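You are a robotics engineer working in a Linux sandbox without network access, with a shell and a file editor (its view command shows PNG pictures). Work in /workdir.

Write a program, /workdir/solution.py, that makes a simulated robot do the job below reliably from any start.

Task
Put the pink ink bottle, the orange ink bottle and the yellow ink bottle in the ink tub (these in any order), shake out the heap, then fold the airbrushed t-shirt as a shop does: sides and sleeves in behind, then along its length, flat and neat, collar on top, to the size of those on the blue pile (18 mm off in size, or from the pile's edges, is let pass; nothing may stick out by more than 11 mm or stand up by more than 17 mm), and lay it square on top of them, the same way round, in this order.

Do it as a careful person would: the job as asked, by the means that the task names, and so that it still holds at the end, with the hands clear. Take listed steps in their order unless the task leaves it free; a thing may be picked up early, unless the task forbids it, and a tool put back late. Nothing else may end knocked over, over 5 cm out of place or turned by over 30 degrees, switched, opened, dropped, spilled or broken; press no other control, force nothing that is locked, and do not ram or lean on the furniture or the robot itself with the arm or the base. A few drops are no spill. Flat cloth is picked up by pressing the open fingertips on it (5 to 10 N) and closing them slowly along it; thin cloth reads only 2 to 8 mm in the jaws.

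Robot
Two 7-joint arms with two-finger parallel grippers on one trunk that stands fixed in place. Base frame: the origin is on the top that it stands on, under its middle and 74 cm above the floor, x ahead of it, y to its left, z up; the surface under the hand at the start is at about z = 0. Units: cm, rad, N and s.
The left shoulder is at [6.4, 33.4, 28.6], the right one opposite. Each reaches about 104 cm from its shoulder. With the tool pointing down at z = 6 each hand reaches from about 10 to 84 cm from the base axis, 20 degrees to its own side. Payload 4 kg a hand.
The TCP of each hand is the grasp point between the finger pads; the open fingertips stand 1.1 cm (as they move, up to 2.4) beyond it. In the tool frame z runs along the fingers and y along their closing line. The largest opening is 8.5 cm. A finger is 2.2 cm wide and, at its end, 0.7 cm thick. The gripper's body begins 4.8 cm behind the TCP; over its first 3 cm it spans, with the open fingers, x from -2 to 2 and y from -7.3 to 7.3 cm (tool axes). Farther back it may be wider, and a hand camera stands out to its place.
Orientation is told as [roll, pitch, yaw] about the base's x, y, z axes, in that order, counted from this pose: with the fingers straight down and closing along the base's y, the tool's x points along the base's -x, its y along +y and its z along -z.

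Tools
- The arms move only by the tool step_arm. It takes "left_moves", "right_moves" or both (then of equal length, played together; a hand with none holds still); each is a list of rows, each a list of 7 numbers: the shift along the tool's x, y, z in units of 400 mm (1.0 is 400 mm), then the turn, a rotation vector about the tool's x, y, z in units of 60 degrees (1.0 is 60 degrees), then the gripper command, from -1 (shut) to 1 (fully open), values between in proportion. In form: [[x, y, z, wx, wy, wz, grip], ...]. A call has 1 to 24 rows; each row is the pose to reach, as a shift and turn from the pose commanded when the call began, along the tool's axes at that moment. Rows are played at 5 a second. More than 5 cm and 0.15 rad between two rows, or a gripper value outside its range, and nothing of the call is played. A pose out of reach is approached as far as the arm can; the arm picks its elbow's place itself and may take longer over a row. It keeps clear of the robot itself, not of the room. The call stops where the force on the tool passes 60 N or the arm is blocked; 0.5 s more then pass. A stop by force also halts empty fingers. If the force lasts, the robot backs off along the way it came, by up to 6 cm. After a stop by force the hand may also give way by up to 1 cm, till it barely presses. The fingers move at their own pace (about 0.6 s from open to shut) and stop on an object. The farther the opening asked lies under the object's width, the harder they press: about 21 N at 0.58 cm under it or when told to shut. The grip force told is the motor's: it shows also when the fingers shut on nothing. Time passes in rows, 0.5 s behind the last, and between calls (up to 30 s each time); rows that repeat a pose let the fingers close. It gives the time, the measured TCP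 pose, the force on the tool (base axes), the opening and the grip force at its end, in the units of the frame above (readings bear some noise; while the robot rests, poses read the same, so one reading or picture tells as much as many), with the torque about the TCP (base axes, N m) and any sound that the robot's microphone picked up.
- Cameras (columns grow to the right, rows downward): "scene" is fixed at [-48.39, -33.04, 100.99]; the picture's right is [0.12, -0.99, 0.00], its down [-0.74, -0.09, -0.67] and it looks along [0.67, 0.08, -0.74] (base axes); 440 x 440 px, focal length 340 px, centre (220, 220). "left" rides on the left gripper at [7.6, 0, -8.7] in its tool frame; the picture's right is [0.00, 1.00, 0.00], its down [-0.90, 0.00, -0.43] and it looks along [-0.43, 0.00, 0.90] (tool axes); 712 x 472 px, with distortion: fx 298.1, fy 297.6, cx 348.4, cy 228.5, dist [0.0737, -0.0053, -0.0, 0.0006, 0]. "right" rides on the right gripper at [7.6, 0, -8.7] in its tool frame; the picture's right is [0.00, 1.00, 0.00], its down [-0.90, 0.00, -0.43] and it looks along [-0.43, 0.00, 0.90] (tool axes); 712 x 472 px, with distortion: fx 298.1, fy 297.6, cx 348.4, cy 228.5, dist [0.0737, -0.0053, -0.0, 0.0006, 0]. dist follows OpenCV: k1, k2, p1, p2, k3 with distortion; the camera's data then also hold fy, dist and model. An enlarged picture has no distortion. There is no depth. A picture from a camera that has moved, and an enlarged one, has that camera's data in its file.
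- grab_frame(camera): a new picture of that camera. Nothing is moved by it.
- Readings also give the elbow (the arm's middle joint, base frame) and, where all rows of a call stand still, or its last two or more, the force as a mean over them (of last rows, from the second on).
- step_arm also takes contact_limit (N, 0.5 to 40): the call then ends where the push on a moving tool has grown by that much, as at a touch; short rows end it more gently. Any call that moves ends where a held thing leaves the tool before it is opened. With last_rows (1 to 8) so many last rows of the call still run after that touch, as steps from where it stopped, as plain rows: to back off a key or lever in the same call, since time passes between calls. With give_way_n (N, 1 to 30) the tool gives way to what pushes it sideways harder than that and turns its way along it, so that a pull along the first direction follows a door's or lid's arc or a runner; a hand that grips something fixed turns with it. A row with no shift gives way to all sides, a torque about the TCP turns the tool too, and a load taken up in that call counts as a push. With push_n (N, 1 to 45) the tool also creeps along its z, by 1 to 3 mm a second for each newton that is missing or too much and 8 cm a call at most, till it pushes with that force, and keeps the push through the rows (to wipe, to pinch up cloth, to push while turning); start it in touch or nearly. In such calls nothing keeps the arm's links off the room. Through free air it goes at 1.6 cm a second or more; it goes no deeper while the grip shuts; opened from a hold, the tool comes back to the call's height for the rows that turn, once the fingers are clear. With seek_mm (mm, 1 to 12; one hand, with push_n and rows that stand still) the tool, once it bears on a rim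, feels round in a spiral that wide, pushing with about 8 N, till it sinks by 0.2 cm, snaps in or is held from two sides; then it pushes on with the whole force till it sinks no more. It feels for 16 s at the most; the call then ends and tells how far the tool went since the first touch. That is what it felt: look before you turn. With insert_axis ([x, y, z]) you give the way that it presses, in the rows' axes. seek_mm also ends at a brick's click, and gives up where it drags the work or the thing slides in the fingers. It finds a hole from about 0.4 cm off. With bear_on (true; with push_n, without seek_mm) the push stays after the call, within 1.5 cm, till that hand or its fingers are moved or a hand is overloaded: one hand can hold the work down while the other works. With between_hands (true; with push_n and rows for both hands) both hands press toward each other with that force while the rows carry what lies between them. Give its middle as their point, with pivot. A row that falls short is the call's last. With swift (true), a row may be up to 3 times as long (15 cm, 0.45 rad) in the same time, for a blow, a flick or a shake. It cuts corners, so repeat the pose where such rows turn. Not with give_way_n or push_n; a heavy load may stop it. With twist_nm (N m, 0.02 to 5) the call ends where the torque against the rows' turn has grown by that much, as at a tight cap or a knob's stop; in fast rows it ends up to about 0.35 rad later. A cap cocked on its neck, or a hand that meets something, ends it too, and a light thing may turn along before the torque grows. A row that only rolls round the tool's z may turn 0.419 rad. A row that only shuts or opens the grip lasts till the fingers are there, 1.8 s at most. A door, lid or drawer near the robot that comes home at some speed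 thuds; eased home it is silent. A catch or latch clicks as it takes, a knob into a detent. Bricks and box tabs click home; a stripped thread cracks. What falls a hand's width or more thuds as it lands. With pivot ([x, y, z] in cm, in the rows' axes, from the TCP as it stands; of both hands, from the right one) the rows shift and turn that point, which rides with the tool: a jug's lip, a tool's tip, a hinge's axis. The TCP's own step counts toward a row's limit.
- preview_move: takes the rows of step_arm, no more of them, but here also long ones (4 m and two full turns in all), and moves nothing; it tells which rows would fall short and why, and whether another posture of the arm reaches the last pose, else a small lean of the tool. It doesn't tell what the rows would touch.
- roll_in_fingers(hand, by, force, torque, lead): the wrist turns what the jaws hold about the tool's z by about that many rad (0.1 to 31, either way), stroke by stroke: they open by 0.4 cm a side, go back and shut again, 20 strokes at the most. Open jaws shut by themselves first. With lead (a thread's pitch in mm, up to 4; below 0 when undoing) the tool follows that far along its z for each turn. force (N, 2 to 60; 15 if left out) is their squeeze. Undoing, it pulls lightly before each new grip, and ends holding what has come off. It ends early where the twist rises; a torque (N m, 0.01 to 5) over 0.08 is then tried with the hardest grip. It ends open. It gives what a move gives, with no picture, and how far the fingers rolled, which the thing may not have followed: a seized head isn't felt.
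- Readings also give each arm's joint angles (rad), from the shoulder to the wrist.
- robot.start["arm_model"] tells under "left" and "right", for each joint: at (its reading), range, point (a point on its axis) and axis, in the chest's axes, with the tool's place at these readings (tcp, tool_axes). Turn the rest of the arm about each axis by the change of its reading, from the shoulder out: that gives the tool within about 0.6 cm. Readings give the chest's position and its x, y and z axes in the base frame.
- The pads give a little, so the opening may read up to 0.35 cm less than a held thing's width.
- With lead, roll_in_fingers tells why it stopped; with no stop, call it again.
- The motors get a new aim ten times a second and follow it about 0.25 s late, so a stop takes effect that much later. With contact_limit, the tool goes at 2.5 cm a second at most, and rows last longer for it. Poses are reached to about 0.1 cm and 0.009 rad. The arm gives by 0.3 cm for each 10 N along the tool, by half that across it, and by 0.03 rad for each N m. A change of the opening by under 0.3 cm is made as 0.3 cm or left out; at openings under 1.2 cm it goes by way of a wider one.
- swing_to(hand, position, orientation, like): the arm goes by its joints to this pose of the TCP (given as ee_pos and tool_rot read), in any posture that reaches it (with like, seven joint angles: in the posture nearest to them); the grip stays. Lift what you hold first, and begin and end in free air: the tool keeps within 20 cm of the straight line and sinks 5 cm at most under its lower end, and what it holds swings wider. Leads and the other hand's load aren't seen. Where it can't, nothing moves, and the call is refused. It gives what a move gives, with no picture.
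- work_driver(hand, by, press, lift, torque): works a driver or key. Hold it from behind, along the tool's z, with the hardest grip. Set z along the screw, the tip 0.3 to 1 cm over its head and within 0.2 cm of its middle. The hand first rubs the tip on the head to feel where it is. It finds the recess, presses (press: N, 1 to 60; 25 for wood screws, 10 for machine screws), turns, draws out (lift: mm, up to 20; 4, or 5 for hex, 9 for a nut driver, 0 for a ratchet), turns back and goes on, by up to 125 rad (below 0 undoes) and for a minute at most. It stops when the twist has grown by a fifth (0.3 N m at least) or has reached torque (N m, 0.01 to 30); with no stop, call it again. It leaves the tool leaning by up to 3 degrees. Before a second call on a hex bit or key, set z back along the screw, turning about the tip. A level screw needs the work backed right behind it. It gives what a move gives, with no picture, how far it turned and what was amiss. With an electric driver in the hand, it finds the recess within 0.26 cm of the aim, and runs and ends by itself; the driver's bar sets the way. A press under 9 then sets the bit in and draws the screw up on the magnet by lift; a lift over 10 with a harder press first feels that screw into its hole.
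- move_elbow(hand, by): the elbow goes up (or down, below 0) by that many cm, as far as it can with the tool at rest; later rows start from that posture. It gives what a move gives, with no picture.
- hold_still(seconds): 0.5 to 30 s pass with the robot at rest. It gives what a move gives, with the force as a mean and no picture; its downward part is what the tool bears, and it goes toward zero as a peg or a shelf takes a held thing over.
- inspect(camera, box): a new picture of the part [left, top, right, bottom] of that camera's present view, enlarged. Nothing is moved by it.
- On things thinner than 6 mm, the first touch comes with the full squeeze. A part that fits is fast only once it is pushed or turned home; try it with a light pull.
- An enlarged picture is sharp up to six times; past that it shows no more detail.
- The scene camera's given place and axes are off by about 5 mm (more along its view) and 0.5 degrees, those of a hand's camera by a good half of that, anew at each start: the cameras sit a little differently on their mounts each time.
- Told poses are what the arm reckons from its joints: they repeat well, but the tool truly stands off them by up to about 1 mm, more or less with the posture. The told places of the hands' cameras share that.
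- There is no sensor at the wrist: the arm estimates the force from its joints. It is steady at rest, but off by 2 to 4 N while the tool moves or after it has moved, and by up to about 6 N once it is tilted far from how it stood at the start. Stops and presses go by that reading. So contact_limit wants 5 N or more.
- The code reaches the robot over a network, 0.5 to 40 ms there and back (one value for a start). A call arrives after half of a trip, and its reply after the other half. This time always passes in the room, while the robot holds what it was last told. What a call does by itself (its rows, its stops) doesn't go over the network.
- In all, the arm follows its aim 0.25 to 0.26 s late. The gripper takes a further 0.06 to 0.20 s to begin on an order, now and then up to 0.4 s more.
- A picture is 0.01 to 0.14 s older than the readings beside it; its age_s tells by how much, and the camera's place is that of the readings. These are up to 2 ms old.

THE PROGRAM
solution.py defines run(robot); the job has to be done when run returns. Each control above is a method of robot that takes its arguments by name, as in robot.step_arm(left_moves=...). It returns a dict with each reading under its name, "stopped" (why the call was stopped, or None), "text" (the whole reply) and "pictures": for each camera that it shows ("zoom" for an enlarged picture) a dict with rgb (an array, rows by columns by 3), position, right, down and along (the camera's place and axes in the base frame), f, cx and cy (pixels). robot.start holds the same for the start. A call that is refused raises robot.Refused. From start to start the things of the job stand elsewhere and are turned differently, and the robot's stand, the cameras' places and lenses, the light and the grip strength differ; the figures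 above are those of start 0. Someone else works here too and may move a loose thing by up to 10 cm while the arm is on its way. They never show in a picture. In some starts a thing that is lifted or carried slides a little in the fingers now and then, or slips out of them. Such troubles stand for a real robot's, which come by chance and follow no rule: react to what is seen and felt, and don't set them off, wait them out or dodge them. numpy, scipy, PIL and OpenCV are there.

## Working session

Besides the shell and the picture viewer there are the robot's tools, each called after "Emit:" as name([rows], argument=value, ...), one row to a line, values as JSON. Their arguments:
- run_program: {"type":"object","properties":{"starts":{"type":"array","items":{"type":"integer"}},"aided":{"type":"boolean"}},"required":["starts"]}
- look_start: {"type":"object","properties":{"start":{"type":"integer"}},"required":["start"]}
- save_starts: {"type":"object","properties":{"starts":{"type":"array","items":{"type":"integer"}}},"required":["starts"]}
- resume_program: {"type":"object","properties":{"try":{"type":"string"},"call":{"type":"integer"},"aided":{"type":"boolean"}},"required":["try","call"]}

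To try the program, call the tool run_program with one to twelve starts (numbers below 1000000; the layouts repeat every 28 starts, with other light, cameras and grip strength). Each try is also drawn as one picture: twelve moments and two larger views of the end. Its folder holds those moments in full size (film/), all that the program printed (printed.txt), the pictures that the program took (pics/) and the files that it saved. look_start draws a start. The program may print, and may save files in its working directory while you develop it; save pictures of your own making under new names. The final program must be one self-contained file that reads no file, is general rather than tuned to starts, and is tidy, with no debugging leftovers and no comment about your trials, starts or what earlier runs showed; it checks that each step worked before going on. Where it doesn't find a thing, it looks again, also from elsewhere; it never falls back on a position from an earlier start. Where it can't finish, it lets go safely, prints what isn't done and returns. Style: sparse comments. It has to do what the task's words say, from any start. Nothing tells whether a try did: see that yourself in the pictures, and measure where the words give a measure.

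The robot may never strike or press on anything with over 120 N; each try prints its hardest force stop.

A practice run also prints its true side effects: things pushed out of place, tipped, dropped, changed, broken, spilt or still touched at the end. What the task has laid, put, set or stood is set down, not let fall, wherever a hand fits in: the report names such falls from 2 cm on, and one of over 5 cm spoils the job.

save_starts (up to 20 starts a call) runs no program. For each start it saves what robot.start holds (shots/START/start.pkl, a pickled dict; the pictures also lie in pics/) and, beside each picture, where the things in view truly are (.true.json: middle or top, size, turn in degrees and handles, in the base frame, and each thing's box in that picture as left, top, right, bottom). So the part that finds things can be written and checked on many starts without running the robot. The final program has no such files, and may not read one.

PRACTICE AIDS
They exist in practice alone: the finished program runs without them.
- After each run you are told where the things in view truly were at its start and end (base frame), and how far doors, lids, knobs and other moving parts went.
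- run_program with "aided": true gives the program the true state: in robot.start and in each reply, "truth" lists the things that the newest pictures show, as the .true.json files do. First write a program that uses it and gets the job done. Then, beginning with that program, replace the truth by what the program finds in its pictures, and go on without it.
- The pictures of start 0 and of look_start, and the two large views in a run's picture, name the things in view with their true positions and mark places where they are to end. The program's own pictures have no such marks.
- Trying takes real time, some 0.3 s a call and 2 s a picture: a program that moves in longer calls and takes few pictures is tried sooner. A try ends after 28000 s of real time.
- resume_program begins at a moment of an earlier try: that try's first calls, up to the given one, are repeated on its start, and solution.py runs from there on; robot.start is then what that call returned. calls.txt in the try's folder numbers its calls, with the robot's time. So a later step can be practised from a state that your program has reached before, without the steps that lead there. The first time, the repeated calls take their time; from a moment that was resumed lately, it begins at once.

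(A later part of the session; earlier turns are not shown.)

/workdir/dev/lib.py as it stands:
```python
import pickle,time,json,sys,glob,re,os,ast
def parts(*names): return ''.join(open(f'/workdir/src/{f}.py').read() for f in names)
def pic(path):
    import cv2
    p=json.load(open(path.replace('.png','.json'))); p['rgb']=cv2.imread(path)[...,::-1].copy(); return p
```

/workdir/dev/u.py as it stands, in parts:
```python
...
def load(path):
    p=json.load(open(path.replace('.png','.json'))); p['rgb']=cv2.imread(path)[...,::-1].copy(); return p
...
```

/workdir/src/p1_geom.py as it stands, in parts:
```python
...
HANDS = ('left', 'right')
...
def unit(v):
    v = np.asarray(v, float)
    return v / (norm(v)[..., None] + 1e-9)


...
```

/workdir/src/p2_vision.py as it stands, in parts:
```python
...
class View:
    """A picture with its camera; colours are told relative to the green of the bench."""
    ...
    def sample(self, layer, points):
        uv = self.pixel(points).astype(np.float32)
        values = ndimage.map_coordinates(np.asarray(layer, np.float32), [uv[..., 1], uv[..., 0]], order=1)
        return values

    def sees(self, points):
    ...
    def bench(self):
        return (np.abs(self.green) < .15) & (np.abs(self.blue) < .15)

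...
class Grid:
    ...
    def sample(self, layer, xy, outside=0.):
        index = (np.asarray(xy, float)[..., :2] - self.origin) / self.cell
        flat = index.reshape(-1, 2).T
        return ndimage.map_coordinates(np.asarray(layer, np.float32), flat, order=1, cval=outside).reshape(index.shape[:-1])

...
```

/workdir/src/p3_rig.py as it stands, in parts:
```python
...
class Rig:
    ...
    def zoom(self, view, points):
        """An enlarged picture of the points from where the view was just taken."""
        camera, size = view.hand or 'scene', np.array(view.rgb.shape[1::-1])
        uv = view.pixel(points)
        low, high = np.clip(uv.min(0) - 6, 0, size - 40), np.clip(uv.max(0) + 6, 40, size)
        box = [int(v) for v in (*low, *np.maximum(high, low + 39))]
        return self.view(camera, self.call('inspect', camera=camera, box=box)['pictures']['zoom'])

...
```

View /workdir/dev/t.png

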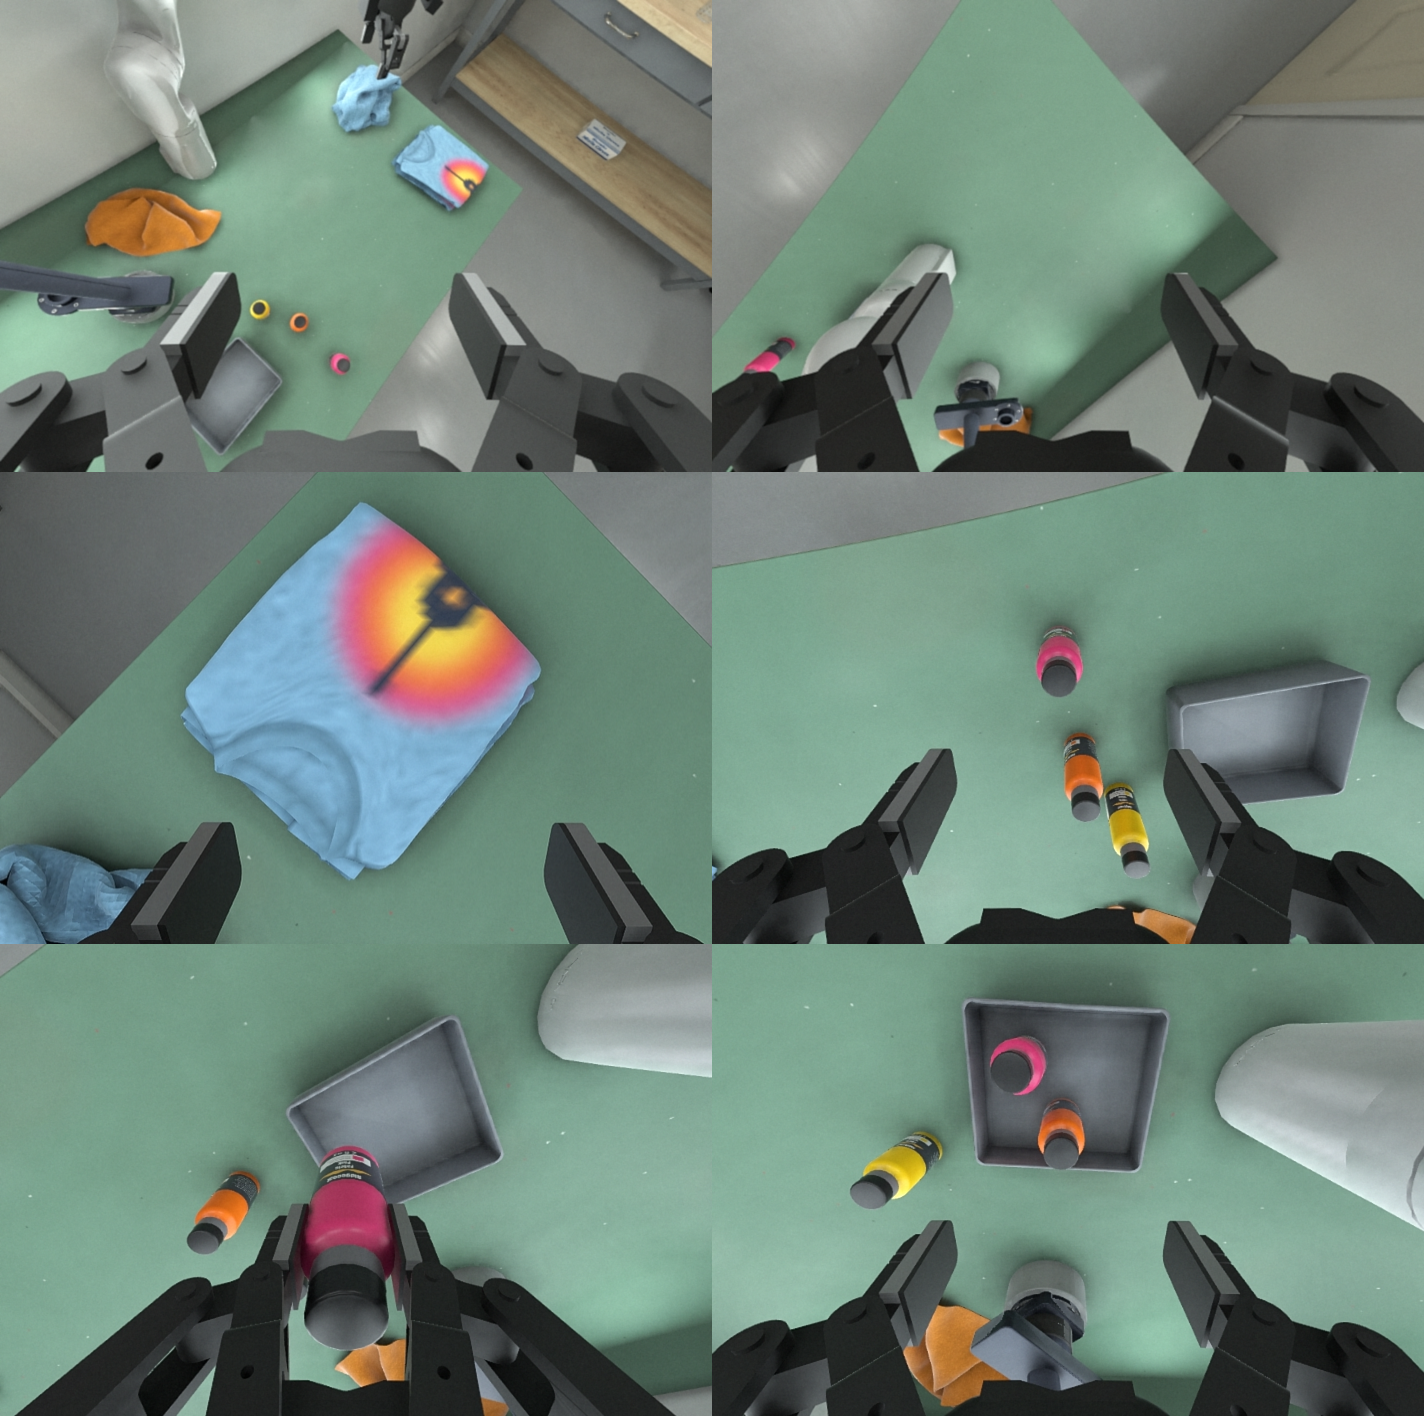

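```bash
cd /workdir; python - <<'E'
import sys; sys.path.insert(0,'dev')
from lib import *
exec(parts('p1_geom','p2_vision'))
np.set_printoptions(precision=2,suppress=True,linewidth=200)
S={}
for d in sorted(glob.glob('runs/005_*')):
    K=pickle.load(open(d+'/known.pkl','rb')); col={}
    for f in sorted(glob.glob(d+'/pics/0[01]*.png')):
        if 'zoom' in f: continue
        c=f.split('_')[-1][:-4]; v=View(pic(f),c if c in HANDS else None,col.get(c)); col[c]=v.bench_colour
        for n,t in K.items():
            if 'bottle' in n:
                p=np.array(t['centre'],float); e=unit((v.position-p)[:2]); p[:2]+=1.5*e; p[2]=6.3
                if v.sees(p[None])[0] and not v.sample(v.bench(),p[None])[0]: S.setdefault(n,[]).append([v.sample(x,p[None])[0] for x in (v.green,v.blue,v.light)])
            if n=='ink tub inside':
                p=np.array(t['top'],float)+[0,0,2]
                if v.sees(p[None])[0]: S.setdefault(n,[]).append([v.sample(x,p[None])[0] for x in (v.green,v.blue,v.light)])
for n,a in S.items(): print(n,len(a)); print(np.percentile(a,[10,20,50,80,90],axis=0).T)
ims=[]
for s,k in ((0,2),(0,-1),(2,1),(24,-2),(20,-1),(3,-1)):
    f=sorted(glob.glob(f'runs/005_start{s}/pics/*zoom.png'))[k]; v=View(pic(f))
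    m=np.stack([np.clip(128+v.green*300,0,255),np.clip(128+v.blue*300,0,255),0*v.green+128],-1).astype(np.uint8)
    b=np.clip((v.blue-.6*v.green)*600,0,255).astype(np.uint8)
    ims.append(np.hstack([cv2.resize(x,(356,236)) for x in (v.rgb,np.dstack([b]*3))]))
cv2.imwrite('dev/t.png',np.vstack([np.hstack(ims[i:i+2]) for i in (0,2,4)])[...,::-1])
E
```

```text
pink ink bottle 48
[[-2.04 -2.03 -1.93 -1.65 -1.25]
 [-0.71 -0.68 -0.64 -0.52 -0.45]
 [ 4.54  4.66  4.83  4.99  5.13]]
ink tub inside 48
[[-0.39 -0.39 -0.37 -0.35 -0.35]
 [-0.02 -0.02 -0.01 -0.   -0.  ]
 [ 4.74  4.84  4.96  5.04  5.08]]
orange ink bottle 52
[[-0.36 -0.3  -0.04  0.13  0.17]
 [-2.07 -1.97 -1.79 -1.25 -0.95]
 [ 4.39  4.45  4.6   4.84  4.93]]
yellow ink bottle 44
[[ 0.2   0.49  0.97  1.39  1.54]
 [-2.29 -2.19 -1.74 -1.17 -0.8 ]
 [ 4.44  4.53  4.73  4.94  5.12]]
```

View /workdir/dev/t.png

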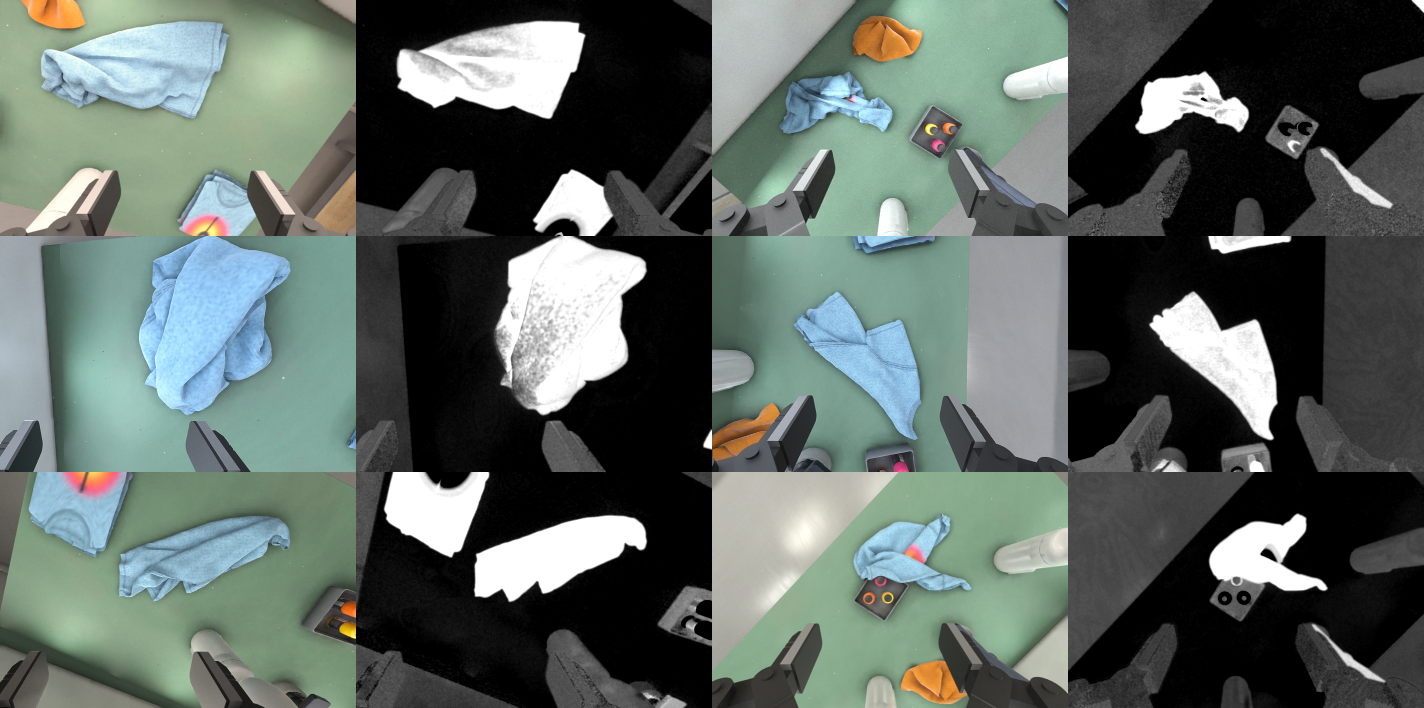

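```bash
cd /workdir; ls; ls src dev; wc -l src/* dev/*.py
```

```text
__pycache__
dev
pics
runs
shots
solution.py
src
start0
dev:
base0.py
col.py
e1.py
e2.py
e3.py
e4.py
fake.py
k0.py
kin0.py
lib.py
load.txt
maps.png
maps.py
mast.py
mk.sh
sheet.py
sheet0.png
sheet1.png
sheet2.png
t.png
t2.png
t_bench.py
t_feas.py
t_ik.py
t_plan.py
tab.py
tile.py
tr.py
u.py
xlog.py

src:
p1_geom.py
p2_vision.py
p3_rig.py
p5_plan.py
  259 src/p1_geom.py
  179 src/p2_vision.py
  267 src/p3_rig.py
  160 src/p5_plan.py
   64 dev/base0.py
   21 dev/col.py
   18 dev/e1.py
   24 dev/e2.py
  201 dev/e3.py
   36 dev/e4.py
   35 dev/fake.py
   11 dev/k0.py
   26 dev/kin0.py
    5 dev/lib.py
   18 dev/maps.py
   17 dev/mast.py
   13 dev/sheet.py
    8 dev/t_bench.py
   35 dev/t_feas.py
   43 dev/t_ik.py
   53 dev/t_plan.py
   28 dev/tab.py
   11 dev/tile.py
   13 dev/tr.py
   26 dev/u.py
   23 dev/xlog.py
 1594 total
```

```bash
cd /workdir; cat src/p1_geom.py src/p2_vision.py
```

```text
"""Tidy the ink bottles away, shake out the t-shirt, fold it and lay it on the pile.

Lengths are in cm, angles in rad, all in the base frame. A hand's state is the vector
[x, y, z, yaw, lean x, lean y, opening]: yaw is where the camera side faces, lean is
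the tilt of the fingers from straight down.
"""
import cv2
import numpy as np
from scipy import ndimage, optimize
from scipy.spatial.transform import Rotation

HANDS = ('left', 'right')
OTHER = {'left': 'right', 'right': 'left'}
SHOULDER = {'left': np.array([6., 33., 28.58]), 'right': np.array([6., -33., 28.58])}
JOINT_SIGN = {'left': np.array([-1, 1, 1, 1, 1, 1, 1]), 'right': np.array([1, 1, -1, 1, -1, 1, -1])}
UPPER_ARM, FOREARM, WRIST_TO_TCP = 42.08, 31.43, 30.95
OPEN = 8.5
CAMERA_AT = np.array([7.6, 0., -8.7])
CAMERA_AXES = np.array([[0., 1., 0.], [-.903, 0., -.43], [-.43, 0., .903]])
MAST = np.array([[-.5 - .266 * (z - 12), 0., z, 2.8] for z in range(12, 80, 5)] + [[-14., 0., 88., 11.]])


class Failed(Exception):
    """A step that cannot be completed."""


# ---------------------------------------------------------------- geometry

def norm(v):
    return np.linalg.norm(v, axis=-1)


def unit(v):
    v = np.asarray(v, float)
    return v / (norm(v)[..., None] + 1e-9)


def wrap(a):
    return (a + np.pi) % (2 * np.pi) - np.pi


def heading(a):
    return np.stack([np.cos(a), np.sin(a)], -1)


def angle(v):
    v = np.asarray(v)
    return np.arctan2(v[..., 1], v[..., 0])


def perp(v):
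    v = np.asarray(v)
    return np.stack([-v[..., 1], v[..., 0]], -1)


def at_height(xy, z):
    xy = np.asarray(xy, float)[..., :2]
    return np.concatenate([xy, np.broadcast_to(z, xy.shape[:-1])[..., None]], -1)


def product(*ranges):
    return np.stack(np.meshgrid(*ranges, indexing='ij'), -1).reshape(-1, len(ranges)).astype(float)


def to_world(frame, local):
    """Points given in a frame [x, y, angle], in the base frame."""
    frame, local = np.asarray(frame, float), np.asarray(local, float)
    e = heading(frame[..., 2])
    return frame[..., :2] + local[..., :1] * e + local[..., 1:2] * perp(e)


def to_local(frame, points):
    frame = np.asarray(frame, float)
    e, d = heading(frame[..., 2]), np.asarray(points, float)[..., :2] - frame[..., :2]
    return np.stack([(d * e).sum(-1), (d * perp(e)).sum(-1)], -1)


def rot(x, y, z):
    v = np.stack(np.broadcast_arrays(x, y, z), -1).astype(float)
    return Rotation.from_rotvec(v.reshape(-1, 3)).as_matrix().reshape(v.shape[:-1] + (3, 3))


def state(xy, z, yaw, lean=(0., 0.), opening=OPEN):
    xy, lean = np.asarray(xy, float), np.asarray(lean, float)
    return np.stack(np.broadcast_arrays(xy[..., 0], xy[..., 1], z, yaw, lean[..., 0], lean[..., 1], opening),
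                    -1).astype(float)


def changed(s, shift=(0., 0., 0.), z=None, opening=None):
    s = np.array(s, float)
    s[..., :len(shift)] += shift
    if z is not None:
        s[..., 2] = z
    if opening is not None:
        s[..., 6] = opening
    return s


def tool_axes(s):
    return rot(s[..., 5], -s[..., 4], 0) @ rot(0, 0, s[..., 3]) * [1, -1, -1]


def azimuth(hand, xy):
    return angle(np.asarray(xy)[..., :2] - SHOULDER[hand][:2])


def tip_length(opening):
    """How far the fingertips stand beyond the TCP."""
    return 2.4 - 1.3 * (np.maximum(np.asarray(opening) - 1., 0) / 7.5) ** 2.15


# ---------------------------------------------------------------- the arms and the room

HAND_BALLS = np.array([  # x, y, share of the opening added to y, z, radius (tool frame)
    [0, 0, 0, -31, 6.], [0, 0, 0, -24, 4.9], [0, 0, 0, -18, 4.7], [0, 0, 0, -12, 4.2], [0, 0, 0, -8.5, 3.6],
    [5.5, 3, 0, -17, 2.4], [5.5, -3, 0, -17, 2.4], [7.4, 0, 0, -10, 2.8],
    [0, 3.6, .18, -7, 2.2], [0, -3.6, -.18, -7, 2.2], [0, 1.3, .5, -3, 1.4], [0, -1.3, -.5, -3, 1.4],
    [0, .4, .5, .3, 1.], [0, -.4, -.5, .3, 1.]])
BALL_RADII = np.r_[7.5, 7., 7., 7., 7.8, 6., 5.5, 5.5, HAND_BALLS[:, 4]]


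def posture(hand, s):
    """Elbow-up joint angles, the centres of the balls that fill the arm, and the slack to its limits."""
    shoulder, axes = SHOULDER[hand], tool_axes(s)
    wrist = s[..., :3] - WRIST_TO_TCP * axes[..., 2]
    v = wrist - shoulder
    reach = norm(v)
    q1 = angle(v)
    q4 = np.arccos(np.clip((reach ** 2 - UPPER_ARM ** 2 - FOREARM ** 2) / (2 * UPPER_ARM * FOREARM), -1, 1))
    q2 = np.arctan2(norm(v[..., :2]), v[..., 2]) - np.arctan2(FOREARM * np.sin(q4), UPPER_ARM + FOREARM * np.cos(q4))
    m = rot(0, -q2 - q4, 0) @ rot(0, 0, -q1) @ axes
    q5, q6 = angle(m[..., :2, 2]), np.arccos(np.clip(m[..., 2, 2], -1, 1))
    q7 = np.arctan2(-m[..., 2, 1], m[..., 2, 0])
    elbow = shoulder + UPPER_ARM * at_height(heading(q1) * np.sin(q2)[..., None], np.cos(q2))
    local = np.stack(np.broadcast_arrays(HAND_BALLS[:, 0], HAND_BALLS[:, 1] + HAND_BALLS[:, 2] * s[..., 6:],
                                         HAND_BALLS[:, 3]), -1)
    balls = np.concatenate([
        shoulder + (elbow - shoulder)[..., None, :] * np.linspace(0, 1, 5)[:, None],
        elbow[..., None, :] + (wrist - elbow)[..., None, :] * np.array([.25, .5, .75])[:, None],
        s[..., None, :3] + local @ np.swapaxes(axes, -1, -2)], -2)
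    wound = np.abs(s[..., 3] - q1)
    joints = np.min([2.7 - np.abs(q1), 2.1 - q2, 2.3 - np.abs(q5), 2. - q6, q6 - .2, 2.85 - np.abs(q7), 3.3 - wound], 0)
    slack = np.min([1.5 * (72.8 - reach), 1.5 * (reach - 25.), norm(v[..., :2]) - 12., 25 * joints], 0)
    return np.stack([q1, q2, 0 * q1, q4, q5, q6, q7], -1) * JOINT_SIGN[hand], balls, slack


def arm_gap(balls, other):
    gap = norm(balls[..., :, None, :] - other[..., None, :, :]) - BALL_RADII[:, None] - BALL_RADII
    return gap.min((-1, -2)) - 2.5


class Block:
    """An upright prism on the bench: a rectangle with rounded corners, and a height."""

    def __init__(self, frame, size, height, radius=0.):
        self.frame, self.size = np.array(frame, float), np.array(size, float)
        self.height, self.radius = height, radius

    @property
    def xy(self):
        return self.frame[:2]

    def distance(self, xy):
        d = np.abs(to_local(self.frame, xy)) - self.size / 2
        return norm(np.maximum(d, 0)) + np.minimum(d.max(-1), 0) - self.radius

    def corners(self):
        return to_world(self.frame, np.array([[1, 1], [-1, 1], [-1, -1], [1, -1]]) * (self.size / 2 + self.radius))


class Room:
    """The bench, the walls along it and whatever stands on it."""

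    def __init__(self, bench, walls):
        self.bench, self.walls = bench, walls
        self.things = {'mast': Block([-2, 0, 0], [12, 2], 12.5, 3.5)}
        for hand in HANDS:
            self.things[hand] = Block([*SHOULDER[hand][:2], 0], [0, 0], 28., 5.2)

    def wall_gap(self, xy):
        across = to_local(self.bench.frame, xy)[..., 1]
        return np.min([self.bench.size[1] / 2 - side * across for side in self.walls], 0)

    def free(self, xy, overhang=0., ignore=()):
        """How far a point on the bench is from everything that cloth should not lie on."""
        gaps = [thing.distance(xy) for name, thing in self.things.items() if name not in ignore]
        return np.min(gaps + [self.wall_gap(xy), overhang - self.bench.distance(xy)], 0)

    def margin(self, hand, s, other=None, ignore=()):
        """The least of the arm's slack to its limits and its clearance from the room and the other arm."""
        _, balls, slack = posture(hand, s)
        gaps = [slack, (self.wall_gap(balls[..., 3:, :]) - BALL_RADII[3:]).min(-1) - .7,
                3 * (balls[..., :-4, 2] - BALL_RADII[:-4]).min(-1)]
        low, radii = balls[..., 5:, :], BALL_RADII[5:]
        for name, thing in self.things.items():
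            if name not in ignore:
                side, above = thing.distance(low), low[..., 2] - thing.height
                gap = np.hypot(np.maximum(side, 0), np.maximum(above, 0)) - radii
                gaps.append(gap.min(-1) - 1. if thing.height > 12 else 2 * gap.min(-1))
        flat = balls[..., 3:, :]
        nearest = np.clip((flat - MAST[0, :3]) @ unit(MAST[-2, :3] - MAST[0, :3]), 0, 70)[..., None]
        pole = norm(flat - MAST[0, :3] - nearest * unit(MAST[-2, :3] - MAST[0, :3])) - MAST[0, 3]
        gaps.append((np.minimum(pole, norm(flat - MAST[-1, :3]) - MAST[-1, 3]) - BALL_RADII[3:]).min(-1) - 1.5)
        gaps.append((norm(flat - SHOULDER[OTHER[hand]]) - BALL_RADII[3:]).min(-1) - 9.)
        if other is not None:
            gaps.append(arm_gap(balls, posture(OTHER[hand], other)[1]))
        return np.min(gaps, 0)


def subdivide(keys, step=4.6, turn=.135):
    """Rows that lead through the key states of one or both hands, in step with each other."""
    keys = {hand: np.asarray(k, float) for hand, k in keys.items()}
    counts = 1
    for k in keys.values():
        d = np.diff(k, axis=0)
        spin = np.hypot(d[:, 3], norm(d[:, 4:6])) + .3 * np.abs(d[:, 3]) * norm(k[1:, 4:6]).clip(0, 1) * (norm(d[:, 4:6]) > 0)
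        counts = np.maximum(counts, np.ceil(np.maximum(norm(d[:, :3]) / step, spin / turn) - 1e-6).astype(int))
    return {hand: np.concatenate([np.linspace(a, b, n + 1)[1:] for a, b, n in zip(k, k[1:], counts)])
            for hand, k in keys.items()}


def arc(hand, a, b, radius=None, n=7):
    """Key states from a to b that swing round the shoulder."""
    centre, t = SHOULDER[hand][:2], np.linspace(0, 1, n)
    az = np.linspace(azimuth(hand, a), azimuth(hand, b), n)
    r = np.linspace(norm(a[:2] - centre), norm(b[:2] - centre), n)
    if radius is not None:
        r += (radius - r) * np.minimum(1, 3 * np.minimum(t, 1 - t))
    keys = np.linspace(a, b, n)
    keys[:, :2] = centre + r[:, None] * heading(az)
    lean = np.linspace(to_local([0, 0, az[0]], a[4:6]), to_local([0, 0, az[-1]], b[4:6]), n)
    keys[:, 4:6] = lean[:, :1] * heading(az) + lean[:, 1:] * perp(heading(az))
    return keys


LEANS = product(np.arange(-.45, 1.55, .15), [-.5, -.25, 0., .25, .5])


def fit_leans(room, hand, keys, fixed=(0,), other=None, ignore=()):
    """The keys with the least and smoothest leans that keep the arm clear and in reach, and their cost."""
    keys = np.asarray(keys, float)
    out = heading(azimuth(hand, keys))[:, None]
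    options = np.repeat(keys[:, None], len(LEANS), 1)
    options[..., 4:6] = LEANS[:, :1] * out + LEANS[:, 1:] * perp(out)
    for i in fixed:
        options[i] = keys[i]
    margin = room.margin(hand, options, None if other is None else np.broadcast_to(other, keys.shape)[:, None], ignore)
    cost = norm(options[..., 4:6]) ** 2 + .12 * np.maximum(5 - margin, 0) ** 2
    total, links = cost[0], []
    for i in range(1, len(keys)):
        length = max(norm(keys[i, :3] - keys[i - 1, :3]), 1.)
        step = total[:, None] + 40 / length * norm(options[i - 1, :, None, 4:6] - options[i, None, :, 4:6]) ** 2
        links.append(step.argmin(0))
        total = step.min(0) + cost[i]
    chosen = [total.argmin()]
    for link in links[::-1]:
        chosen.append(link[chosen[-1]])
    return options[np.arange(len(keys)), chosen[::-1]], total.min()


# ---------------------------------------------------------------- pictures

class View:
    """A picture with its camera; colours are told relative to the green of the bench."""

    def __init__(self, picture, hand=None, bench_colour=None):
        self.rgb = np.asarray(picture['rgb'])
        self.position = np.array(picture['position'], float)
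        self.axes = np.array([picture[k] for k in ('right', 'down', 'along')], float)
        self.focal = np.array([picture['f'], picture.get('fy') or picture['f']])
        self.centre = np.array([picture['cx'], picture['cy']])
        self.dist = np.zeros(5) if picture.get('dist') is None else np.array(picture['dist'], float)
        self.hand, self.hiders = hand, np.zeros((0, 4))
        log = np.log(cv2.GaussianBlur(self.rgb.astype(np.float32), (0, 0), .8) + 6)
        self.light = log.mean(-1)
        colour = np.stack([2 * log[..., 1] - log[..., 0] - log[..., 2], log[..., 2] - log[..., 0]], -1)
        self.bench_colour = self._bench_colour(colour, bench_colour)
        self.green, self.blue = np.moveaxis(colour - self.bench_colour, -1, 0)

    def _bench_colour(self, colour, known):
        colour = colour[::3, ::3][self.light[::3, ::3] > 3.9]
        estimate = known
        if known is None:
            greenish = colour[(colour[:, 0] > .24) & (np.abs(colour[:, 1] - .08) < .28)]
            estimate = np.median(greenish, 0) if len(greenish) > 300 else np.array([.37, .08])
        for _ in range(3):
            near = colour[norm(colour - estimate) < .11]
            if len(near) > 800:
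                estimate = np.median(near, 0)
        return estimate

    def pixel(self, points):
        d = (np.asarray(points, float) - self.position) @ self.axes.T
        xy = d[..., :2] / np.maximum(d[..., 2:], 1e-3)
        r2 = np.minimum((xy ** 2).sum(-1, keepdims=True), 4)
        xy = xy * (1 + self.dist[0] * r2 + self.dist[1] * r2 ** 2)
        return np.clip(xy * self.focal + self.centre, -9999, 9999)

    def ray(self, pixels):
        seen = (np.asarray(pixels, float) - self.centre) / self.focal
        xy = seen
        for _ in range(8):
            r2 = (xy ** 2).sum(-1, keepdims=True)
            xy = seen / (1 + self.dist[0] * r2 + self.dist[1] * r2 ** 2)
        return unit(at_height(xy, 1.) @ self.axes)

    def ground(self, pixels, z=0.):
        ray = self.ray(pixels)
        return self.position[:2] + ray[..., :2] * (z - self.position[2]) / np.minimum(ray[..., 2:], -1e-3)

    def sample(self, layer, points):
        uv = self.pixel(points).astype(np.float32)
        values = ndimage.map_coordinates(np.asarray(layer, np.float32), [uv[..., 1], uv[..., 0]], order=1)
        return values

    def sees(self, points):
        points = np.asarray(points, float)
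        uv = self.pixel(points)
        seen = ((uv >= 1) & (uv <= np.array(self.rgb.shape[1::-1]) - 2)).all(-1)
        d = points - self.position
        if self.hand:
            seen &= past_fingers(d @ self.axes.T)
        length = norm(d)
        for *centre, radius in self.hiders:
            offset = np.array(centre) - self.position
            along = np.clip(d @ offset / length, 0, length)
            seen &= offset @ offset - 2 * along * (d @ offset) / length + along ** 2 > radius ** 2
        return seen

    def behind(self, block, xy):
        """Whether the block stands on these points of the bench or hides them."""
        rise = np.linspace(0, block.height, 5 if block.height > 6 else 3) / self.position[2]
        return np.min([block.distance(xy + share * (self.position[:2] - xy)) for share in rise], 0) < .4

    def bench(self):
        return (np.abs(self.green) < .15) & (np.abs(self.blue) < .15)

    def shirt_blue(self):
        return (self.blue - .3 * self.green > .19) & (self.blue > .1) & (self.green > -.6)

    def warm(self):
        return self.blue < -.42

    def pink(self):
        return self.green < -.7

    def grey(self):
        return (np.abs(self.green + .35) < .18) & (np.abs(self.blue + .09) < .16)


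def past_fingers(d):
    """Whether directions in a hand camera's axes pass the open gripper."""
    x, y = np.abs(d[..., 0]) / np.maximum(d[..., 2], 1e-3), d[..., 1] / np.maximum(d[..., 2], 1e-3)
    return (d[..., 2] > 0) & ((y < .12) | ((x < .29) & (y < .55)) | ((x > .7) & (y < .36)))


class Grid:
    """A top-down raster of part of the bench."""

    def __init__(self, points, border, cell):
        points = np.asarray(points, float).reshape(-1, 2)
        self.origin, self.cell = points.min(0) - border, cell
        rows, columns = np.ceil((np.ptp(points, axis=0) + 2 * border) / cell).astype(int)
        self.xy = self.origin + cell * product(range(rows), range(columns)).reshape(rows, columns, 2)

    def sample(self, layer, xy, outside=0.):
        index = (np.asarray(xy, float)[..., :2] - self.origin) / self.cell
        flat = index.reshape(-1, 2).T
        return ndimage.map_coordinates(np.asarray(layer, np.float32), flat, order=1, cval=outside).reshape(index.shape[:-1])

    def blend(self, views, layer_of, z=0., blocks=()):
        """The views' layers merged at height z, steep and sharp views first, and where any of them sees."""
        points = at_height(self.xy, z)
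        total, weight = 0., 0.
        for view in views:
            d = view.position - points
            w = view.sees(points) * (view.focal[0] / 5 / norm(d) * (d[..., 2] / norm(d)) ** 2) ** 4
            for block in blocks:
                w[view.behind(block, self.xy)] = 0
            total, weight = total + w * view.sample(layer_of(view), points), weight + w
        return total / np.maximum(weight, 1e-12), weight > 0

    def disc(self, radius):
        size = 2 * int(round(radius / self.cell)) + 1
        return cv2.getStructuringElement(cv2.MORPH_ELLIPSE, (size, size))

    def opened(self, mask, radius):
        return cv2.morphologyEx(mask.astype(np.uint8), cv2.MORPH_OPEN, self.disc(radius)) > 0

    def closed(self, mask, radius):
        return cv2.morphologyEx(mask.astype(np.uint8), cv2.MORPH_CLOSE, self.disc(radius)) > 0

    def parts(self, mask, least):
        """The connected parts of at least that area, largest first."""
        labels, _ = ndimage.label(mask)
        areas = np.bincount(labels.ravel())[1:] * self.cell ** 2
        return [labels == i + 1 for i in np.argsort(-areas) if areas[i] >= least]

    def area(self, mask):
        return mask.sum() * self.cell ** 2

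    def outline(self, mask):
        contours, _ = cv2.findContours(mask.astype(np.uint8), cv2.RETR_EXTERNAL, cv2.CHAIN_APPROX_NONE)
        return self.origin + self.cell * max(contours, key=len)[:, 0, ::-1]

    def depth(self, mask):
        """Signed distance from the mask's edge, positive inside."""
        return self.cell * (ndimage.distance_transform_edt(mask) - ndimage.distance_transform_edt(~mask) + .5 - mask)


def block_round(points, height):
    """The smallest rectangle round the points, its first axis the longer one."""
    centre, size, turn = cv2.minAreaRect(np.asarray(points, np.float32))
    if size[0] < size[1]:
        size, turn = size[::-1], turn + 90
    return Block([*centre, np.radians(turn)], size, height)


def find_bench(views):
    """The bench's top, and the long sides of it that may have a wall (a wall shades the top beside it)."""
    grid = Grid([[-110, -130], [130, 130]], 0, .5)
    parts = grid.parts(grid.opened(grid.blend(views, View.bench)[0] > .5, 1.5), 300)
    if not parts:
        raise Failed('the bench is not in sight')
    bench = block_round(np.concatenate([grid.outline(part) for part in parts]), 0.)
    half, shade = bench.size / 2, {}
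    for side in (-1, 1):
        along = np.arange(5 - half[0], half[0] - 5)
        rim, inner = (at_height(to_world(bench.frame, product(along, [side * (half[1] - inset)])), 0.) for inset in (2, 16))
        darker = []
        for view in views:
            good = np.all([view.sees(p) & (view.sample(view.bench(), p) > .5) for p in (rim, inner)], 0)
            darker.extend((view.sample(view.light, inner) - view.sample(view.light, rim))[good])
        shade[side] = np.median(darker) if len(darker) > 10 else 0.
        if any(side * to_local(bench.frame, view.position)[1] > half[1] + 2 for view in views):
            shade[side] = -1.
    return bench, [side for side in shade if shade[side] > shade[-side] - .05]
```

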